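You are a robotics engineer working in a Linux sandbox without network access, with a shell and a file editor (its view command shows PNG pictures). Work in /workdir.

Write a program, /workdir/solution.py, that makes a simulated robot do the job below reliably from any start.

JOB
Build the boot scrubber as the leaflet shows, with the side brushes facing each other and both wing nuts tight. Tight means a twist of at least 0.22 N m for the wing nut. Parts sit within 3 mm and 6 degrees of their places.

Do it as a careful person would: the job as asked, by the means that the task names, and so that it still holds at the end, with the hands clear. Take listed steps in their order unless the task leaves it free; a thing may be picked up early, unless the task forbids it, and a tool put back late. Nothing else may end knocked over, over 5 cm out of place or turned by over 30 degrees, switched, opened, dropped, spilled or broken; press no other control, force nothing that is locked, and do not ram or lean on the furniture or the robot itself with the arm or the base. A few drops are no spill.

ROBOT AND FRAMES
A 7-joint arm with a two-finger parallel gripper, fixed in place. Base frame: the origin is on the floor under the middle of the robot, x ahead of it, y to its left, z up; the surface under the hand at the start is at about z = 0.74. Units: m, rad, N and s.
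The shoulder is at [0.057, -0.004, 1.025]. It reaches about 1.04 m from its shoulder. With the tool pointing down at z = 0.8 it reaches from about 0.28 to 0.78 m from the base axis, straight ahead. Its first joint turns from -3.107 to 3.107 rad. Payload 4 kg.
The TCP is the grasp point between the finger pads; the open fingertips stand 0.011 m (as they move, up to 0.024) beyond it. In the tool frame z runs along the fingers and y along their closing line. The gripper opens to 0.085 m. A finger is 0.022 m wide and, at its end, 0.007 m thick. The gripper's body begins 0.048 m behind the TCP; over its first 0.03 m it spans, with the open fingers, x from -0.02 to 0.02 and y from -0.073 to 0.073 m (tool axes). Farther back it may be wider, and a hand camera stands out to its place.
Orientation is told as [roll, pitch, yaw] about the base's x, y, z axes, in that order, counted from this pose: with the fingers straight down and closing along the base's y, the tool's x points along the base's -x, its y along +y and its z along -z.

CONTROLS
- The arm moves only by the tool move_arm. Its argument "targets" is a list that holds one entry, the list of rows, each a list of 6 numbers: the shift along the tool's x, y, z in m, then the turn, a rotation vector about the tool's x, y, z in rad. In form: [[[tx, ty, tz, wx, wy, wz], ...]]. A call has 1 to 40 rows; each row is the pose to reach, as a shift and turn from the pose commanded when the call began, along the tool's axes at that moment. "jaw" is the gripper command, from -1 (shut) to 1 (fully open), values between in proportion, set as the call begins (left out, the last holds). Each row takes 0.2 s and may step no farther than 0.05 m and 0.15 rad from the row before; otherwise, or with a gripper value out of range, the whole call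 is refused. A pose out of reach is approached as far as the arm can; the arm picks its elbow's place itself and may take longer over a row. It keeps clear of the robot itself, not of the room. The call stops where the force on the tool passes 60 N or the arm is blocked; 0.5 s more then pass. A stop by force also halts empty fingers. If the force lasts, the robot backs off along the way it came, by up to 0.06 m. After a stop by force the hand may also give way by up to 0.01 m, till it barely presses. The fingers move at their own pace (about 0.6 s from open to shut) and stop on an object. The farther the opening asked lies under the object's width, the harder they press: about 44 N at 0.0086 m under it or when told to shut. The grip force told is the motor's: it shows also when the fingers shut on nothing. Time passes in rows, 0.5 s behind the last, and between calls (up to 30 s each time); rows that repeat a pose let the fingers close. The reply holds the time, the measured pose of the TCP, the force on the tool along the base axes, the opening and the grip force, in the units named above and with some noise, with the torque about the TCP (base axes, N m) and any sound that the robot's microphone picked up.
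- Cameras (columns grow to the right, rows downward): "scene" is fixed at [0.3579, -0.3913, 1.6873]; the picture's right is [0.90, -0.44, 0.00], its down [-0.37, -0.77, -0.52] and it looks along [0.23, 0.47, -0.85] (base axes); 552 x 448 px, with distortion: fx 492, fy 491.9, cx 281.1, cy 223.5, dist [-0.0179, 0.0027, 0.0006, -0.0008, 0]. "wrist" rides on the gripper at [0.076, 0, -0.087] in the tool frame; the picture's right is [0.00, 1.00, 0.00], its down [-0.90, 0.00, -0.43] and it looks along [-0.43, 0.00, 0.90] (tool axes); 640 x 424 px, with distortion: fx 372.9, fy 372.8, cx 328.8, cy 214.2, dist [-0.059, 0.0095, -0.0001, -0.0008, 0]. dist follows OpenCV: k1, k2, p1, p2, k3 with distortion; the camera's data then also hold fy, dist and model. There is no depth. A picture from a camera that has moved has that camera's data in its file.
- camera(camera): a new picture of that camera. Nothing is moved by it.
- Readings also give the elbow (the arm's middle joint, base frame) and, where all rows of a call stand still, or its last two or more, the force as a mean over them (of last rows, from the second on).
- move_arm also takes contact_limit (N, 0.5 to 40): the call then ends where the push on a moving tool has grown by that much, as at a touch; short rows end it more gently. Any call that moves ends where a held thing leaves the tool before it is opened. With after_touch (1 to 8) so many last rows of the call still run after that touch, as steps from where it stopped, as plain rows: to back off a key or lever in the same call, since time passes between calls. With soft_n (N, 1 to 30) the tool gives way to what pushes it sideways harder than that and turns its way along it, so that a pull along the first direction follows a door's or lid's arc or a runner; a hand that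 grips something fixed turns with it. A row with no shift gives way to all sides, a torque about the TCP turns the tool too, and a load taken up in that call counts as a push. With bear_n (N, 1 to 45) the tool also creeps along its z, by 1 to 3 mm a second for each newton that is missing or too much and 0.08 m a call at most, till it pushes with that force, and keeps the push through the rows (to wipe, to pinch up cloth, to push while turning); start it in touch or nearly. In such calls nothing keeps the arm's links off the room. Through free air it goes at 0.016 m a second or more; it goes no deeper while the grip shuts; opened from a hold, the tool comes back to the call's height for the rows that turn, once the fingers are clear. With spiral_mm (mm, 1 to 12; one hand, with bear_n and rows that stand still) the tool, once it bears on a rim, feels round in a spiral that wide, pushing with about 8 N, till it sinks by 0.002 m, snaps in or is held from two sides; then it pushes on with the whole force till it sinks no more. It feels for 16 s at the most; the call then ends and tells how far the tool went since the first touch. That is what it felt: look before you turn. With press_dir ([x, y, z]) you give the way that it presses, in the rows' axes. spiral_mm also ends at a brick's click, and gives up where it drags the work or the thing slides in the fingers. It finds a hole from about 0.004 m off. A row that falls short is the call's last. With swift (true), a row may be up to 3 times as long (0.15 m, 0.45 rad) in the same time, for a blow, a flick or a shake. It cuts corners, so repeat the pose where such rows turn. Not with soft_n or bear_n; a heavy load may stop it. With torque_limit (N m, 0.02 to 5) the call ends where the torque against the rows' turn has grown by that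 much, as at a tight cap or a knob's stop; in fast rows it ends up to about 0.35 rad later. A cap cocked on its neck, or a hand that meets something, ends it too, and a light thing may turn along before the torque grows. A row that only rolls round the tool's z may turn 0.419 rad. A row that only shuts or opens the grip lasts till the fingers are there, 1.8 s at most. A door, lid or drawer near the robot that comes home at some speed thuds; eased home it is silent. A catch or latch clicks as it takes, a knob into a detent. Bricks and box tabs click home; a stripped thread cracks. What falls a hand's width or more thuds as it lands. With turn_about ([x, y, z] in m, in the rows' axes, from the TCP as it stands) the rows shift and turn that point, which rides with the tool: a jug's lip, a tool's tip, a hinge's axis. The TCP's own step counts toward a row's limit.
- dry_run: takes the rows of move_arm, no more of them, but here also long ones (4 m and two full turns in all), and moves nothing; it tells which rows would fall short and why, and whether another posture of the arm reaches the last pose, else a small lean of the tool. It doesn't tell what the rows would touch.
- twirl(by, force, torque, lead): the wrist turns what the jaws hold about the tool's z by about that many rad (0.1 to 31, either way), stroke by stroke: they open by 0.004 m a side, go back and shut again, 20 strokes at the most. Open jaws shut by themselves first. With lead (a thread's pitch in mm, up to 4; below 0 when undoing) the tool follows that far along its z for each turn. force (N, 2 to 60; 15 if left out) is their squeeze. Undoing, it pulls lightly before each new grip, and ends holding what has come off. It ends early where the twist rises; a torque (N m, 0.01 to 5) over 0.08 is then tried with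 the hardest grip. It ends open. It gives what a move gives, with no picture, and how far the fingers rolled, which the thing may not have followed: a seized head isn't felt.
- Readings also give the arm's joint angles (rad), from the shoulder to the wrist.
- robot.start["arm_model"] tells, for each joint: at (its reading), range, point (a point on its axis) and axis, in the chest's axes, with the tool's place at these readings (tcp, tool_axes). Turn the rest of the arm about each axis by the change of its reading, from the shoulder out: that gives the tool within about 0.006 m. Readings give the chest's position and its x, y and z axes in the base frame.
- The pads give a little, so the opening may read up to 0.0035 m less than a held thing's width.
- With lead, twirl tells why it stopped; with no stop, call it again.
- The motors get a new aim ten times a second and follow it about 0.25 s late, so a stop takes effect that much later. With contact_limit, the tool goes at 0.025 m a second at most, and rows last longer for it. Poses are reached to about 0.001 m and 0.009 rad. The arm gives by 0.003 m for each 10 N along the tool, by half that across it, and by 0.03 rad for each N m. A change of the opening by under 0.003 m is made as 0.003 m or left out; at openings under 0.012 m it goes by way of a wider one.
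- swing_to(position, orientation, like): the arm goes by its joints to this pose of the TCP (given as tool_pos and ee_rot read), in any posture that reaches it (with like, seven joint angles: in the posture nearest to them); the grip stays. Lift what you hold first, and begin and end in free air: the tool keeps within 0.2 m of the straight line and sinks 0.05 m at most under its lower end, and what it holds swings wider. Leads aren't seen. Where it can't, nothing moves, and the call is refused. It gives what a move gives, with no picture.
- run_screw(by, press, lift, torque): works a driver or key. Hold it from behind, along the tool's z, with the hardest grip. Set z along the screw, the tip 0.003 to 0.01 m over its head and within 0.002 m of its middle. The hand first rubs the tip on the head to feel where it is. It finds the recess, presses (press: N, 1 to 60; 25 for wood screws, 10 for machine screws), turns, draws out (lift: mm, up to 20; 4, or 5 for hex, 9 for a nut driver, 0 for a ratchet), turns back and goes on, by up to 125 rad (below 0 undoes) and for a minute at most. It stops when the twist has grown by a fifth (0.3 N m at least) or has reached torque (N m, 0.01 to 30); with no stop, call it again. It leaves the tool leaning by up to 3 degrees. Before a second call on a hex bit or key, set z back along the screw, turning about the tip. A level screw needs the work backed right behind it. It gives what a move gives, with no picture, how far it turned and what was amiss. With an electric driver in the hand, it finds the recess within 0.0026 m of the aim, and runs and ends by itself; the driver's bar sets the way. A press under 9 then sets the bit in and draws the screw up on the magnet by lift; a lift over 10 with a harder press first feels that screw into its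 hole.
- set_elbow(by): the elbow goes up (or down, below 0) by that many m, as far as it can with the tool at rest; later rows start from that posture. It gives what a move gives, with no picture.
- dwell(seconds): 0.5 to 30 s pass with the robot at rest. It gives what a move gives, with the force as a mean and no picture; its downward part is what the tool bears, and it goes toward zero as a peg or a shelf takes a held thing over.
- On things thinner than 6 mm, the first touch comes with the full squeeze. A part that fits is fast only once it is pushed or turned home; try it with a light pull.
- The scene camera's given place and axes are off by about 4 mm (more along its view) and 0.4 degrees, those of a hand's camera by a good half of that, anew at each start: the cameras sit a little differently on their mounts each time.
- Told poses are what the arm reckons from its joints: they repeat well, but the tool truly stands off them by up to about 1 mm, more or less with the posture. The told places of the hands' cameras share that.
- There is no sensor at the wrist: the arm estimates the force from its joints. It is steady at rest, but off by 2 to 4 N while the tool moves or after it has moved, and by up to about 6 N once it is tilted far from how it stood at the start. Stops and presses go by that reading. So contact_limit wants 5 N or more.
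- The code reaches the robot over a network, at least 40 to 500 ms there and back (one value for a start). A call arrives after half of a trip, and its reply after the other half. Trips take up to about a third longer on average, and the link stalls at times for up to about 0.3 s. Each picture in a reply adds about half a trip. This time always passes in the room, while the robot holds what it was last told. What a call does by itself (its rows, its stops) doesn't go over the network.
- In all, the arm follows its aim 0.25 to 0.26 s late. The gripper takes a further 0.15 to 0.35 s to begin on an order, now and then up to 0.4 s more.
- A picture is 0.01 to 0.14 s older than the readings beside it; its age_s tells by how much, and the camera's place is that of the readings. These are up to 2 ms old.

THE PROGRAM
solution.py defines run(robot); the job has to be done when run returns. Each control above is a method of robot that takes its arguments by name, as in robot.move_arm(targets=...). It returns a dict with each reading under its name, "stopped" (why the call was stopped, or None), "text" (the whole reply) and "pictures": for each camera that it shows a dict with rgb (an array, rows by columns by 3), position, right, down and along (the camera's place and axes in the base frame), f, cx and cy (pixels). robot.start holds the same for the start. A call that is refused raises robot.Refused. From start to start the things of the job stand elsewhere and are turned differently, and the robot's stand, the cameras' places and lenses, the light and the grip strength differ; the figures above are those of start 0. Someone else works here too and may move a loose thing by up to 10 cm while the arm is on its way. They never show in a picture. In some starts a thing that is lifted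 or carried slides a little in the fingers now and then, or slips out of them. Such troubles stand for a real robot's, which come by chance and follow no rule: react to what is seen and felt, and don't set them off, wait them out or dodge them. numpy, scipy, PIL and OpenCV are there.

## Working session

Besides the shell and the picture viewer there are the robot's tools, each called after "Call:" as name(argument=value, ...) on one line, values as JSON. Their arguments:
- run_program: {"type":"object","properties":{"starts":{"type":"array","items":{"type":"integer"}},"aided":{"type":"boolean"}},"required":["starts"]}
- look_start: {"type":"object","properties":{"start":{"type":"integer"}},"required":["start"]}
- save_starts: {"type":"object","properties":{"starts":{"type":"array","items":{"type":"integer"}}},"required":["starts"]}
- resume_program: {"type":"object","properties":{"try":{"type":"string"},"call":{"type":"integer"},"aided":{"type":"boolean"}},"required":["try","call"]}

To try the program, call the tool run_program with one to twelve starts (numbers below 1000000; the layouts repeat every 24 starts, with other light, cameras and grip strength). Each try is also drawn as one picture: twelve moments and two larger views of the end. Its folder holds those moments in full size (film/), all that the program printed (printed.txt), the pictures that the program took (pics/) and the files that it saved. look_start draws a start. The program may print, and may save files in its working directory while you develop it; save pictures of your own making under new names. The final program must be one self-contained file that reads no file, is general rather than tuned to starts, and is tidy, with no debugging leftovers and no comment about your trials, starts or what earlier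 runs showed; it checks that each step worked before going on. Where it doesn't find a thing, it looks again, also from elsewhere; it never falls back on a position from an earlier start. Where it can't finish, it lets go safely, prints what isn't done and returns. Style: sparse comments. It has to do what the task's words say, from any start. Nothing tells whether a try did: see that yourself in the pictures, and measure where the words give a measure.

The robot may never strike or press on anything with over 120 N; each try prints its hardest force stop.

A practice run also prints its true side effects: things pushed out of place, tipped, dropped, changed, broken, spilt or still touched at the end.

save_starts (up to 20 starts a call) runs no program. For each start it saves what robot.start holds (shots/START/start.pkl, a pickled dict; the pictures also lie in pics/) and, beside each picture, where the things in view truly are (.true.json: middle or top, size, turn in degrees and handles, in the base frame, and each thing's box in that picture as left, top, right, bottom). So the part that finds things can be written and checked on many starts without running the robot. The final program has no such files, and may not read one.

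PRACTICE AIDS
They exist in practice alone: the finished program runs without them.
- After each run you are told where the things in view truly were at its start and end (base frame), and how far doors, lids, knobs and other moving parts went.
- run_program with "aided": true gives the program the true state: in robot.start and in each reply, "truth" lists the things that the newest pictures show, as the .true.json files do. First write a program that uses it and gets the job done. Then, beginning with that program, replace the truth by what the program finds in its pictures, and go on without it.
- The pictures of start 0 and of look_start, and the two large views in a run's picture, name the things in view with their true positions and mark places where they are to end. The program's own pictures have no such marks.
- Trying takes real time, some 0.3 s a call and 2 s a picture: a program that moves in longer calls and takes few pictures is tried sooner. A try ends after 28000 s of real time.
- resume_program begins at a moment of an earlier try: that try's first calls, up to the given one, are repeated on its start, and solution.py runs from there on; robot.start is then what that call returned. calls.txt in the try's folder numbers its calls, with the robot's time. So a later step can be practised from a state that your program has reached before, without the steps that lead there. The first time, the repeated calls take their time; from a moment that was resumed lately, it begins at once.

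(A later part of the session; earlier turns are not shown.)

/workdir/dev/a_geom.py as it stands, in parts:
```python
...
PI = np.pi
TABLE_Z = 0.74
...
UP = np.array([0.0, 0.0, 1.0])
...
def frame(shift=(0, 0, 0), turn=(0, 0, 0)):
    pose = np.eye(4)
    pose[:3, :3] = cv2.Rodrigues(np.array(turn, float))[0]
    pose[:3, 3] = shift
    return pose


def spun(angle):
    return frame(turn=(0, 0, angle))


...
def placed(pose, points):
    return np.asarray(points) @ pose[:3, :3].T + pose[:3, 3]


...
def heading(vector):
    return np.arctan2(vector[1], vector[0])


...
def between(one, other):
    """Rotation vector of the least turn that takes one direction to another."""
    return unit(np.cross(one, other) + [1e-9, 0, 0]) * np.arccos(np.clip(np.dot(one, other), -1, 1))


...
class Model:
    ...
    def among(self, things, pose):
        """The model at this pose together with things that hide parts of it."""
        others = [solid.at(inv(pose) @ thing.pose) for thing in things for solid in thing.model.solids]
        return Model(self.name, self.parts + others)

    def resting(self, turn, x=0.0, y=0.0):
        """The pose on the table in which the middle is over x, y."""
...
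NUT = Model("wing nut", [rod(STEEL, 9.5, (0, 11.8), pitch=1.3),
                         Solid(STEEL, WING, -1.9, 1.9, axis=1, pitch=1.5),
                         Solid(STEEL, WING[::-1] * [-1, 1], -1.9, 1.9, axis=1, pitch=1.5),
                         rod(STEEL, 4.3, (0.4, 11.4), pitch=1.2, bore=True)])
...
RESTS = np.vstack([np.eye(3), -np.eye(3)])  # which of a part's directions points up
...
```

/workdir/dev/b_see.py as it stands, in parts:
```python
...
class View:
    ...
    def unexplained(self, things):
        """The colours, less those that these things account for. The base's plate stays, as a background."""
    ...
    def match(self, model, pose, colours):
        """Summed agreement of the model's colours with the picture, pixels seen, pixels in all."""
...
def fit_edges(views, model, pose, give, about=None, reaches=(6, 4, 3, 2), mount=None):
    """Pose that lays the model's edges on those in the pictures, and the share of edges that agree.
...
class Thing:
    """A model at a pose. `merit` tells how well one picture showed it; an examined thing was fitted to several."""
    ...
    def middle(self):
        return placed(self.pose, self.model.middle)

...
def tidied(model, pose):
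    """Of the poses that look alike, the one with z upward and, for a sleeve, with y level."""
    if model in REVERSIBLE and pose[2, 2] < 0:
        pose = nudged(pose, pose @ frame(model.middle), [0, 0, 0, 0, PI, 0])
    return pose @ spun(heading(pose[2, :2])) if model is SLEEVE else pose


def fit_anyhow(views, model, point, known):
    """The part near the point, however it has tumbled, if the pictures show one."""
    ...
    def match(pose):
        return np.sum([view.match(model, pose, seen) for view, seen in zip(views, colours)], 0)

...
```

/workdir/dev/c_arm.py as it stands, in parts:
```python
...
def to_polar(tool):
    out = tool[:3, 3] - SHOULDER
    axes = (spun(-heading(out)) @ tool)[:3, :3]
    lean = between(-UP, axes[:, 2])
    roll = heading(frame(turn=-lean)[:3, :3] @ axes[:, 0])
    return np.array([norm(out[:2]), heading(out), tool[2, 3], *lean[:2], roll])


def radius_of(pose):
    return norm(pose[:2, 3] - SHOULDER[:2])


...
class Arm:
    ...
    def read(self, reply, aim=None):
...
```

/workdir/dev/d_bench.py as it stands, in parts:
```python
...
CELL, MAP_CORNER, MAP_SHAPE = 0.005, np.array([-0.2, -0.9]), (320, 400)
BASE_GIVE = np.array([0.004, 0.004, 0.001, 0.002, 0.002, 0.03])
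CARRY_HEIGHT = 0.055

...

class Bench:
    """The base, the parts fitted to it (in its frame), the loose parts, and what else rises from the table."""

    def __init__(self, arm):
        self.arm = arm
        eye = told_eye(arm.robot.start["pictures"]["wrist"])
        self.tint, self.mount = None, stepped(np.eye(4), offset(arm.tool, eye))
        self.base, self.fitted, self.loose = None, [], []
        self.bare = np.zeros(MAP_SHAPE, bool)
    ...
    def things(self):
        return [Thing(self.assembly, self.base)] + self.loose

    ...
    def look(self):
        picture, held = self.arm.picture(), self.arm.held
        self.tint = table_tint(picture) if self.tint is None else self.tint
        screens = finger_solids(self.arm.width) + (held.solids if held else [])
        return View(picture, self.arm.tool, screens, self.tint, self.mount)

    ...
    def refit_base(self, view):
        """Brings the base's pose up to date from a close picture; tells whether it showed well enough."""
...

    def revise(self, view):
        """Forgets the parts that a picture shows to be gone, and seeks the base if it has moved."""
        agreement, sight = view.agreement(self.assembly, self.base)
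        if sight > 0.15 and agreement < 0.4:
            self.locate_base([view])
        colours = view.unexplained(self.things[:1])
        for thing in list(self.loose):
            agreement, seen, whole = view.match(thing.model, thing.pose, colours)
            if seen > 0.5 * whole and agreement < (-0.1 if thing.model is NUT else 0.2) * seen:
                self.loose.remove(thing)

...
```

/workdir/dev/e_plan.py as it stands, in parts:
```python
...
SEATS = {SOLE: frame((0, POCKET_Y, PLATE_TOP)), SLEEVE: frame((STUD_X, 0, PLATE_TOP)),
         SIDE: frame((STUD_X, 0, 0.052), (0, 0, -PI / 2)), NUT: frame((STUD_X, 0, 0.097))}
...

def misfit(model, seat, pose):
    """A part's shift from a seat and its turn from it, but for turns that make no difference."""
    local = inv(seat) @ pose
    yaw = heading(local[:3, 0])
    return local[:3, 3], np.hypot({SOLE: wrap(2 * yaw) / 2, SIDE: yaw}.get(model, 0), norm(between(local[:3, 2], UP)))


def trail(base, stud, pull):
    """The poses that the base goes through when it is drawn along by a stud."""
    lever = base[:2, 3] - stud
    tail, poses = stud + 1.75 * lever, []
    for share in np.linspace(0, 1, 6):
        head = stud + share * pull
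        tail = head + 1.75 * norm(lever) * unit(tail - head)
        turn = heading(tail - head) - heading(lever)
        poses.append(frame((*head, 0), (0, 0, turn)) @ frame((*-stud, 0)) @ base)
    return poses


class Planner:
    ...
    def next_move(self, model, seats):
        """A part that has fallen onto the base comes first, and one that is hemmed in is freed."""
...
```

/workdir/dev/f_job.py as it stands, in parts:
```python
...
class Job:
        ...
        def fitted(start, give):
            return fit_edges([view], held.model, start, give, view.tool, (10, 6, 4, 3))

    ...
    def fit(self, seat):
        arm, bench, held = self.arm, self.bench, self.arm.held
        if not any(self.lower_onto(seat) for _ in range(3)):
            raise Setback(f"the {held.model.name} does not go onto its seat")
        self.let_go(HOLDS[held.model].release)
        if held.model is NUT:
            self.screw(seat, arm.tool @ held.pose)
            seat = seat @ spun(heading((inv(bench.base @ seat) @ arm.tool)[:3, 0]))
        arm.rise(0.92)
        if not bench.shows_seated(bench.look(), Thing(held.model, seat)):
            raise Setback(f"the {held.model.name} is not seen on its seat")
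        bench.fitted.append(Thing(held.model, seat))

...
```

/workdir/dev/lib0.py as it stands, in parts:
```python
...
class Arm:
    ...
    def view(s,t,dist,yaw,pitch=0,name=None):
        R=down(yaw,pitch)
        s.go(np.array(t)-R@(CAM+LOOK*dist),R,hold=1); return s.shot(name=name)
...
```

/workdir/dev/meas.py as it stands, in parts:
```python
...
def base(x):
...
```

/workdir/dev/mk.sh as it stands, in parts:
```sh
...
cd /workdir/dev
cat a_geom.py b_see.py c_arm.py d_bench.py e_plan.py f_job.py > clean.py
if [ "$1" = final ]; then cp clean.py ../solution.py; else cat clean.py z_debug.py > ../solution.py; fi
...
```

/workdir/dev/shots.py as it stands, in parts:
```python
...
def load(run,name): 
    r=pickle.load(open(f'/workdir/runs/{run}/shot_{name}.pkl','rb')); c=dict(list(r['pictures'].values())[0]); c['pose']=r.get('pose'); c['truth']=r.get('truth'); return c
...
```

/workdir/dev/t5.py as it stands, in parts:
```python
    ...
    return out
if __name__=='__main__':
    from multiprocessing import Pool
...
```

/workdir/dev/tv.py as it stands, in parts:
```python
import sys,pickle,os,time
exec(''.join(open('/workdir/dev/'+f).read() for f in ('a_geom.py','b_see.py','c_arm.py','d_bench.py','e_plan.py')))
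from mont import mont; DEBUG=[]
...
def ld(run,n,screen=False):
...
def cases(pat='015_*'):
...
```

```bash
cd /workdir/dev; python3 - <<'E'
s=open('e_plan.py').read()
a=s.index('def misfit('); b=s.index('def trail(')
mis=s[a:b]; s=s[:a]+s[b:]
open('e_plan.py','w').write(s)
s=open('d_bench.py').read()
s=s.replace('class Bench:',mis+'class Bench:')
s=s.replace('''    def revise(self, view):''','''    def shows_seated(self, view, model, seat):
        """Whether a close picture shows such a part on this seat. A nut's wings may lag behind it."""
        self.fitted.append(Thing(model, seat))
        self.refit_base(view)
        self.fitted.pop()
        seat = self.base @ seat
        starts = [seat @ spun(lag) for lag in (np.arange(-0.6, 0.7, 0.2) if model is NUT else [0])]
        fits = [fit_edges([view], model.among(self.things[:1], start), start, SEATED) for start in starts]
        pose, share = max(fits, key=lambda fit: fit[1])
        shift, turn = misfit(model, seat, pose)
        agreement, seen, _ = view.match(model, pose, view.unexplained(self.things[:1]))
        DEBUG.append((share, agreement / max(seen, 1), *(shift * 1e3), np.degrees(turn)))
        return share > 0.3 and agreement > (0.1 if model is NUT else 0.5) * seen and norm(shift) < 0.0028 and turn < 0.1

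    def revise(self, view):''')
s=s.replace("CARRY_HEIGHT = 0.055","SEATED = np.array([0.002, 0.002, 0.002, 0.02, 0.02, 0.1])\nCARRY_HEIGHT = 0.055")
open('d_bench.py','w').write(s)
s=open('f_job.py').read()
s=s.replace("bench.shows_seated(bench.look(), Thing(held.model, seat))","bench.shows_seated(bench.look(), held.model, seat)")
open('f_job.py','w').write(s)
E
cat >> tv.py <<'E'
class FakeArm: pass
def mkbench(d):
    b=object.__new__(Bench); b.arm=FakeArm(); b.arm.tool=d['tool']; b.arm.width=d['width']; b.arm.held=d['heldthing']
    b.tint,b.mount,b.base,b.fitted,b.loose=d['tint'],d['mount'],d['base'],list(d['fittedthings']),list(d['loosethings'])
    b.bare=d.get('bare',np.ones(MAP_SHAPE,bool)); b.skyline=d.get('skyline',np.zeros(MAP_SHAPE)); return b
E
cat > t6.py <<'E'
from tv import *
import glob
for run in ('013_start1','013_start2','013_start3','013_start5'):
    n0=0
    for n in range(10,len(glob.glob(f'../runs/{run}/v*.pkl'))+1):
        v,d=ld(run,n)
        if len(d['fitted'])>n0:
            n0=len(d['fitted']); b=mkbench(d); t=b.fitted.pop(); seat=t.pose
            if t.model is NUT: seat=seat@spun(heading((inv(b.base@seat)@d['tool'])[:3,0]))
            r=b.shows_seated(v,t.model,seat); out=f"{run[-1]} {n} {t.model.name[:4]} {r} {np.round(DEBUG[-1],2)}"
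            for nm,dp in (('z',frame((0,0,-.005))),('y',frame((0,.005,0)))):
                r=b.shows_seated(v,t.model,seat@dp); out+=f" | {nm} {r} {np.round(DEBUG[-1][:2],2)} {norm(DEBUG[-1][2:5]):.1f}"
            print(out)
E
python3 t6.py
```

```text
1 12 sole True [ 0.8   0.85 -1.29  0.2   1.6   1.03] | z False [0.77 0.88] 3.4 | y False [0.8  0.83] 3.5
1 15 sole True [ 0.83  0.88 -0.1   0.74  1.24  1.1 ] | z False [0.84 0.91] 3.2 | y False [0.75 0.82] 4.1
1 20 rise True [ 0.61  0.96  0.05  0.05 -0.14  0.06] | z True [0.57 0.97] 0.9 | y False [0.23 0.47] 1.3
1 25 rise True [ 0.78  0.98 -0.02  0.27  1.19  0.3 ] | z True [0.72 0.98] 2.4 | y False [0.15 0.73] 1.8
1 30 side True [ 0.87  0.95 -0.01  0.63  0.38  0.14] | z False [0.91 0.95] 4.5 | y False [0.83 0.95] 4.5
1 33 side True [ 0.85  0.94 -0.02  0.2  -0.03  0.38] | z False [0.86 0.95] 4.2 | y False [0.8  0.94] 4.9
1 36 wing True [0.82 0.67 0.5  0.15 0.48 0.3 ] | z False [0.81 0.68] 3.5 | y True [0.33 0.39] 1.0
1 39 wing False [ 0.8  -0.17  0.52 -0.07  0.22  0.28] | z False [ 0.73 -0.17] 2.7 | y False [ 0.42 -0.17] 1.3
2 12 sole True [ 0.74  0.87 -0.41 -0.75  0.36  0.66] | z False [0.75 0.87] 2.9 | y False [0.78 0.85] 3.9
2 17 sole True [0.78 0.87 0.63 0.74 0.72 0.9 ] | z False [0.85 0.89] 3.7 | y False [0.83 0.8 ] 4.0
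2 20 rise True [ 0.72  1.    0.33  0.31 -0.28  0.09] | z True [0.66 1.  ] 0.9 | y False [0.27 0.47] 1.0
2 23 rise True [ 0.84  0.93  0.18 -0.    1.14  0.29] | z True [0.75 0.95] 2.5 | y False [0.19 0.68] 1.6
2 26 side True [ 0.93  0.94 -0.02  0.73  0.19  0.11] | z False [0.93 0.95] 4.8 | y False [0.9  0.94] 4.1
2 29 side True [ 0.93  0.92 -0.35 -0.12 -0.08  0.29] | z False [0.91 0.95] 4.3 | y False [0.24 0.58] 0.8
2 32 wing False [ 0.77 -0.05  0.49 -0.21  0.09  0.26] | z False [ 0.75 -0.05] 2.4 | y False [0.37 0.01] 1.9
2 36 wing True [ 0.81  0.62  0.26 -0.17  0.65  0.4 ] | z False [0.8  0.63] 3.4 | y True [0.31 0.52] 1.2
3 12 sole True [0.9  0.91 0.04 0.34 1.06 0.88] | z False [0.9  0.93] 3.5 | y False [0.88 0.83] 3.9
5 12 sole True [0.76 0.89 0.46 0.56 1.53 1.03] | z False [0.82 0.92] 4.1 | y False [0.61 0.83] 4.3
```

```bash
cd /workdir/dev; python3 - <<'E'
s=open('d_bench.py').read()
s=s.replace("        return share > 0.3 and agreement > (0.1 if model is NUT else 0.5) * seen and norm(shift) < 0.0028 and turn < 0.1","        shows = share > 0.5 if model is NUT else share > 0.3 and agreement > 0.6 * seen\n        return shows and norm(shift) < 0.0028 and turn < 0.1")
open('d_bench.py','w').write(s)
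E
cat > t7.py <<'E'
from tv import *
C=cases()
def job(i):
    c=C[i]; m=c['model']
    vs=[ld(c['run'],n) for n in range(c['first']+1,c['last']+1)]; d=vs[0][1]; vs=[v for v,_ in vs]
    b=mkbench(d); b.loose=[t for t in b.loose if not t.examined]
    f=f'/tmp/case{i}.pkl'
    if not os.path.exists(f): pickle.dump(fit_anyhow(vs,m,c['at'],b.things).pose,open(f,'wb'))
    t=Thing(m,pickle.load(open(f,'rb')),1,True); b.loose=[x for x in b.loose if x.model is not m]+[t]
    p=Planner(b); seats=[spun(a)@SEATS[m] for a in (0,PI)]; out=f"{i} {m.name[:4]} {int(c['tilt'])} r{radius_of(t.pose):.2f}"
    for k in range(4):
        t0=time.time(); pl=p.next_move(m,seats); dt=time.time()-t0
        if pl is None: return out+f' NONE {dt:.0f}s'
        if pl.seat is not None: return out+' seat'
        left=Thing(pl.thing.model,pl.spot@pl.held); up=max(RESTS,key=lambda u:u@left.pose[2,:3]); res=norm(between(left.pose[:3,:3]@up,UP))
        new=left.model.resting(frame(turn=between(left.pose[:3,:3]@up,UP))@left.pose,*left.middle[:2])
        low=placed(left.pose,left.model.corners)[:,2].min()-TABLE_Z
        out+=f" | {pl.thing.model.name[:2]} w{pl.width*1e3:.0f} o{pl.opening*1e3:.0f} g{np.round(to_polar(pl.tool)[3:],1)} s{np.round(to_polar(pl.spot)[[0,3,4,5]],1)} res{res:.1f} z{low*1e3:.0f} {dt:.0f}s"
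        b.loose.remove(pl.thing); b.loose.append(Thing(left.model,tidied(left.model,new),1,True))
    return out
if __name__=='__main__':
    from multiprocessing import Pool
    for o in Pool(2).map(job,range(len(C))): print(o.replace('  ',' ').replace('[ ','['))
E
time python3 t7.py
```

```text
0 wing 0 r0.55 seat
1 rise 77 r0.58 | ri w22 o40 g[0. 0. 0.7] s[0.5 1.2 0. 1.6] res0.1 z-4 0s seat
2 sole 0 r0.60 seat
3 wing 90 r0.49 NONE 0s
4 rise 102 r0.46 | ri w22 o48 g[0. -0. -1.7] s[0.5 1.2 0. 1.6] res0.2 z-4 0s seat
5 side 0 r0.48 seat
6 rise 90 r0.57 | ri w22 o48 g[0.4 -0.1 -1.8] s[0.5 -1.1 0. -1.6] res0.0 z-3 0s seat
7 side 90 r0.57 | si w35 o61 g[0. -0. -1.4] s[0.5 1.2 0.1 0.1] res0.4 z-2 1s seat
8 rise 90 r0.55 | ri w22 o40 g[0.1 0.2 -0.2] s[0.5 1.2 0. 1.6] res0.1 z-4 0s seat
9 sole 95 r0.54 | so w38 o64 g[0.3 0. -1.2] s[0.5 -1.2 0.1 -0.1] res0.4 z1 1s seat
10 side 0 r0.62 seat
11 rise 104 r0.48 | ri w22 o33 g[0.4 0.1 -1.4] s[0.5 -0.9 0. -1.6] res0.0 z-3 0s seat
12 side 0 r0.42 seat
13 wing 0 r0.44 | wi w43 o54 g[0.4 0.1 -1.5] s[0.5 0.  0.4 -0. ] res0.0 z-2 0s seat
14 rise 0 r0.73 | ri w22 o40 g[0. -0.3 0. ] s[0.6 0. -0.2 0. ] res0.0 z-1 0s seat
15 sole 180 r0.57 | so w40 o66 g[0.3 0.3 -0.8] s[0.5 1. 0. 0. ] res0.6 z1 1s | so w38 o64 g[0.1 0.2 -0.4] s[0.5 1.2 0.1 0.1] res0.4 z1 1s seat
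16 side 0 r0.55 seat
17 wing 180 r0.72 | wi w38 o64 g[-0.8 -0.6 -1. ] s[0.6 -0.  0.3 0. ] res0.3 z1 0s | wi w43 o69 g[0. -0.3 -0. ] s[0.6 -0.9 0.  1.5] res0.4 z2 0s seat
18 rise 90 r0.54 | ri w22 o48 g[-0.1 -0.2 2.6] s[0.5 -1.2 0. -1.6] res0.1 z-4 0s seat
19 wing 90 r0.47 | wi w43 o85 g[-0. -0.3 1.4] s[0.5 0. -0.3 0. ] res0.0 z-4 0s | wi w43 o69 g[0. 0.3 0. ] s[0.5 1.2 0. 1.6] res0.2 z-0 0s seat
20 rise 90 r0.42 | ri w22 o48 g[-0.2 0.4 0.4] s[0.5 -1.1 0. -1.6] res0.0 z-3 0s seat
21 sole 0 r0.71 seat
22 side 0 r0.61 seat
23 side 96 r0.75 | si w45 o85 g[0.7 -0.2 1.1] s[0.5 1. -0.6 -0.5] res0.4 z0 0s seat
24 wing 0 r0.54 seat
25 rise 90 r0.71 | ri w22 o29 g[0.2 -0.4 0.5] s[0.5 -0.9 0.  1.5] res0.2 z-4 0s seat
26 sole 0 r0.64 seat
27 side 0 r0.46 seat
28 wing 90 r0.59 NONE 0s
29 rise 75 r0.55 | ri w22 o48 g[-0.1 0.2 0.4] s[0.5 -1.1 0. -1.6] res0.0 z-4 0s seat
30 side 97 r0.58 | si w35 o46 g[0.1 -0. -0. ] s[0.6 1.2 0.1 0.1] res0.4 z-3 1s seat
real	0m46.783s
user	1m28.432s
sys	0m0.464s
```

```bash
cd /workdir; ls; ls dev; cat dev/mk.sh; wc -l dev/*.py
```

```text
dev
pics
runs
shots
solution.py
start0
v
a_geom.py
b_see.py
c_arm.py
clean.py
colors.py
d_bench.py
drop_exp.py
e_plan.py
f_job.py
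fit0.py
lib0.py
meas.py
meas2.py
mk.sh
mont.py
old
reach.py
sheet.py
shots.py
t2.py
t3.py
t4.py
t5.py
t6.py
t7.py
tsee.py
tv.py
x.npy
z_debug.py
z_log.py
#!/bin/bash
cd /workdir/dev
cat a_geom.py b_see.py c_arm.py d_bench.py e_plan.py f_job.py > clean.py
if [ "$1" = final ]; then cp clean.py ../solution.py; else cat clean.py z_debug.py > ../solution.py; fi
python3 -c "
import ast;ast.parse(open('../solution.py').read())"
   252 dev/a_geom.py
   392 dev/b_see.py
   199 dev/c_arm.py
  1138 dev/clean.py
    26 dev/colors.py
   249 dev/d_bench.py
    54 dev/drop_exp.py
   224 dev/e_plan.py
   282 dev/f_job.py
    82 dev/fit0.py
    71 dev/lib0.py
    39 dev/meas.py
    22 dev/meas2.py
    16 dev/mont.py
    15 dev/reach.py
    17 dev/sheet.py
    10 dev/shots.py
    19 dev/t2.py
    13 dev/t3.py
     9 dev/t4.py
    12 dev/t5.py
    13 dev/t6.py
    23 dev/t7.py
    30 dev/tsee.py
    35 dev/tv.py
    63 dev/z_debug.py
    50 dev/z_log.py
  3355 total
```

```bash
cd /workdir/dev; cat a_geom.py
```

```text
"""Builds the boot scrubber: sole brushes, riser sleeves, side brushes, wing nuts.

Parts are found in the hand camera's pictures by fitting solid models to colours and edges.
Poses are 4 x 4 matrices in the base frame; units are m, rad and N.
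"""
from collections import namedtuple
from contextlib import suppress
from functools import cached_property, lru_cache
from itertools import product

import cv2
import numpy as np
from numpy.linalg import inv, norm
from scipy.ndimage import gaussian_filter
from scipy.spatial.transform import Rotation

PI = np.pi
TABLE_Z = 0.74
MM = 0.001
UP = np.array([0.0, 0.0, 1.0])


class Setback(Exception):
    """A step did not work out and has to be tried afresh."""


def frame(shift=(0, 0, 0), turn=(0, 0, 0)):
    pose = np.eye(4)
    pose[:3, :3] = cv2.Rodrigues(np.array(turn, float))[0]
    pose[:3, 3] = shift
    return pose


def spun(angle):
    return frame(turn=(0, 0, angle))


def raised(pose, height):
    return frame((0, 0, height)) @ pose


def backed(tool, distance):
    return tool @ frame((0, 0, -distance))


def placed(pose, points):
    return np.asarray(points) @ pose[:3, :3].T + pose[:3, 3]


def stepped(pose, step):
    return pose @ frame(step[:3], step[3:])


def nudged(pose, about, step):
    """The pose after a shift and turn told in the frame `about`."""
    return stepped(about, step) @ inv(about) @ pose


def offset(start, end):
    """Shift and rotation vector from one pose to another, in the axes of the first."""
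    change = inv(start) @ end
    return np.r_[change[:3, 3], Rotation.from_matrix(change[:3, :3]).as_rotvec()]


def apart(one, other):
    step = offset(one, other)
    return norm(step[:3]), norm(step[3:])


def wrap(angle):
    return (angle + PI) % (2 * PI) - PI


def heading(vector):
    return np.arctan2(vector[1], vector[0])


def unit(vector):
    return vector / np.maximum(norm(vector, axis=-1, keepdims=True), 1e-12)


def between(one, other):
    """Rotation vector of the least turn that takes one direction to another."""
    return unit(np.cross(one, other) + [1e-9, 0, 0]) * np.arccos(np.clip(np.dot(one, other), -1, 1))


# ---------------------------------------------------------------- shapes

TABLE, GREEN, WOOD, BROWN, BLACK, STEEL, HIDDEN = range(7)

# How well a pixel of each colour (columns) agrees with a material (rows).
AGREEMENT = np.array([
    [1.0, -1.0, -1.0, -1.0, -1.0, -1.0, 0],
    [-1.0, 1.0, -0.5, -0.5, 0.0, 0.0, 0],
    [-1.0, -1.0, 1.0, 0.3, -0.7, -0.7, 0],
    [-1.0, -1.0, 0.0, 1.0, 0.0, -0.7, 0],
    [-1.0, -0.7, -1.0, -0.3, 1.0, 0.3, 0],
    [-0.2, -0.3, -0.3, -0.3, 0.2, 1.0, 0],
], np.float32)


class Solid:
    """A convex outline (in mm, counter-clockwise) drawn out along one axis.

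    With a pitch, its edges are sampled that finely for fitting. A bore only marks its mouths.
    """

    def __init__(self, stuff, outline, low, high, axis=2, pitch=None, bore=False):
        self.stuff, self.bore = stuff, bore
        outline = np.array(outline, float) * MM
        sides = np.roll(outline, -1, 0) - outline
        normals = np.insert(unit(sides[:, ::-1] * [1, -1]), axis, 0, 1)
        bottom, top = (np.insert(outline, axis, level * MM, 1) for level in (low, high))
        up = np.eye(3)[axis]
        self.corners = np.vstack([bottom, top])
        self.planes = np.vstack([np.c_[normals, -(normals * bottom).sum(1)], [*up, -high * MM], [*-up, low * MM]])
        lines = []
        for i in range(len(outline) if pitch else 0):
            for ring, cap in ((bottom, -up), (top, up)):
                lines.append((ring[i], ring[(i + 1) % len(ring)], cap if bore else normals[i], cap))
            if not bore:
                lines.append((bottom[i], top[i], normals[i - 1], normals[i]))
        samples = []
        for start, end, left, right in lines:
            count = int(np.ceil(norm(end - start) / (pitch * MM)))
            samples += [[start + (end - start) * (k + 0.5) / count, unit(end - start), left, right]
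                        for k in range(count)]
        self.edges = np.array(samples).reshape(-1, 4, 3)

    def at(self, pose):
        """A copy that stands elsewhere and only hides or hinders."""
        copy = object.__new__(Solid)
        copy.stuff, copy.bore, copy.edges = self.stuff, self.bore, self.edges[:0]
        copy.corners, copy.planes = placed(pose, self.corners), self.planes @ inv(pose)
        return copy

    def distance(self, points):
        return (points @ self.planes[:, :3].T + self.planes[:, 3]).max(-1)

    def hides(self, eye, points):
        gap = self.planes[:, :3] @ eye + self.planes[:, 3] + 0.2 * MM
        rate = (points - eye) @ self.planes[:, :3].T
        cross = -gap / np.where(np.abs(rate) < 1e-9, 1e-9, rate)
        enter = np.where(rate < 0, cross, 0).max(1)
        return enter < np.minimum(np.where(rate >= 0, cross, 1).min(1), 1)


def box(stuff, xs, ys, zs, pitch=None):
    (x0, x1), (y0, y1) = sorted(xs), sorted(ys)
    return Solid(stuff, [(x0, y0), (x1, y0), (x1, y1), (x0, y1)], *zs, pitch=pitch)


def rod(stuff, radius, zs, x=0, **more):
    angles = np.arange(24) * PI / 12
    return Solid(stuff, np.c_[x + radius * np.cos(angles), radius * np.sin(angles)], *zs, **more)


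class Model:
    """A rigid thing. Its origin lies in its underside, z points up when it stands as it should."""

    def __init__(self, name, solids):
        self.name, self.parts = name, solids
        self.solids = [solid for solid in solids if not solid.bore]
        self.stuffs = [solid.stuff for solid in self.solids]
        self.edges = np.concatenate([solid.edges for solid in solids])
        self.corners = np.vstack([solid.corners for solid in self.solids])
        self.middles = np.array([solid.corners.mean(0) for solid in self.solids])
        self.splits = np.cumsum([len(solid.corners) for solid in self.solids])[:-1]
        self.cloud = np.vstack([self.corners, self.edges[::2, 0]])
        self.size = np.ptp(self.corners, axis=0)
        self.middle = self.corners.min(0) + self.size / 2

    def among(self, things, pose):
        """The model at this pose together with things that hide parts of it."""
        others = [solid.at(inv(pose) @ thing.pose) for thing in things for solid in thing.model.solids]
        return Model(self.name, self.parts + others)

    def resting(self, turn, x=0.0, y=0.0):
        """The pose on the table in which the middle is over x, y."""
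        pose = frame() @ turn
        pose[:3, 3] = 0
        middle = placed(pose, self.middle)
        pose[:3, 3] = x - middle[0], y - middle[1], TABLE_Z - placed(pose, self.corners)[:, 2].min()
        return pose


PLATE_TOP, STUD_TOP, STUD_X, POCKET_Y = 12 * MM, 111 * MM, 92 * MM, 40 * MM
WING = np.array([(8, 3), (15, 3), (21.5, 15), (19.5, 20.5), (15.5, 22), (11, 20), (7.3, 12)])


def base_solids():
    solids = [box(GREEN, (-120, 120), (-72, 72), (0, 11.7), 5)]
    for s in (1, -1):
        solids += [box(GREEN, (107 * s, 113 * s), (-45, 45), (11.7, 66), 5),
                   box(GREEN, (-59.4, 59.4), (15.5 * s, 64.7 * s), (11.7, 16.7), 6),
                   rod(GREEN, 4, (11.7, 97), 92 * s),
                   rod(STEEL, 4, (97.3, 110.2), 92 * s, pitch=1.2),
                   rod(STEEL, 3, (110.2, 111.2), 92 * s, pitch=1.2)]
    return solids


BASE = Model("base", base_solids())
SOLE = Model("sole brush", [box(WOOD, (-55, 55), (-19.8, 19.8), (0, 16), 2),
                            box(BROWN, (-50, 50), (-17, 17), (16, 38), 8)])
SIDE = Model("side brush", [box(WOOD, (-59.9, 59.9), (-14, 14), (0, 45), 3),
                            box(BLACK, (-53, 53), (-38, -14), (5, 40), 12),
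                            rod(BLACK, 4.75, (0, 45), pitch=0.7, bore=True)])
SLEEVE = Model("riser sleeve", [rod(BLACK, 11, (0, 40), pitch=2),
                                rod(BLACK, 4.9, (0, 40), pitch=2, bore=True)])
NUT = Model("wing nut", [rod(STEEL, 9.5, (0, 11.8), pitch=1.3),
                         Solid(STEEL, WING, -1.9, 1.9, axis=1, pitch=1.5),
                         Solid(STEEL, WING[::-1] * [-1, 1], -1.9, 1.9, axis=1, pitch=1.5),
                         rod(STEEL, 4.3, (0.4, 11.4), pitch=1.2, bore=True)])
PARTS = (SOLE, SLEEVE, SIDE, NUT)  # in the order of the leaflet, two of each
REVERSIBLE = (SIDE, SLEEVE)
RESTS = np.vstack([np.eye(3), -np.eye(3)])  # which of a part's directions points up


def finger_reach(width):
    """How far the fingertips stand beyond the TCP at this opening."""
    return 0.024 - 0.057 + np.sqrt(0.057 ** 2 - (width / 2 - 0.006) ** 2)


def finger_solids(width):
    half, tip = width / 2 / MM, finger_reach(width) / MM
    solids = []
    for s in (1, -1):
        pad = [(half, tip), (half, tip - 40), (half + 9, tip - 40), (half + 8, tip)]
        back = [(half + 7, tip - 8), (half + 7, tip - 50), (half + 30, tip - 60), (half + 15, tip - 12)]
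        link = [(half + 1, tip - 40), (6, -78), (half + 38, tip - 72), (half + 22, tip - 38)]
        for outline, span in ((pad, 11.5), (back, 12), (link, 20)):
            solids.append(Solid(HIDDEN, (np.array(outline) * [s, 1])[::s], -span, span, axis=0))
    return solids


@lru_cache(maxsize=None)
def hand_cloud(width):
    """Points on the skin of fingers, gripper, camera and wrist, in the tool frame."""
    solids = finger_solids(width) + [box(HIDDEN, (-38, 38), (-45, 45), (-150, -78)),
                                     box(HIDDEN, (-20, 20), (-25, 25), (-78, -48)),
                                     box(HIDDEN, (38, 100), (-30, 30), (-125, -76)),
                                     rod(HIDDEN, 48, (-260, -150)), rod(HIDDEN, 75, (-380, -260))]
    points = []
    for solid in solids:
        ends = solid.corners.reshape(2, -1, 3)
        pitch = 0.005 if solid.corners[:, 2].max() > -0.02 else 0.012
        for i in range(ends.shape[1]):
            across = np.linspace(ends[:, i - 1], ends[:, i], int(norm(ends[0, i] - ends[0, i - 1]) / pitch) + 2)
            points.append(np.linspace(across[:, 0], across[:, 1], int(norm(ends[1, i] - ends[0, i]) / pitch) + 2))
    return np.vstack([sheet.reshape(-1, 3) for sheet in points])
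```

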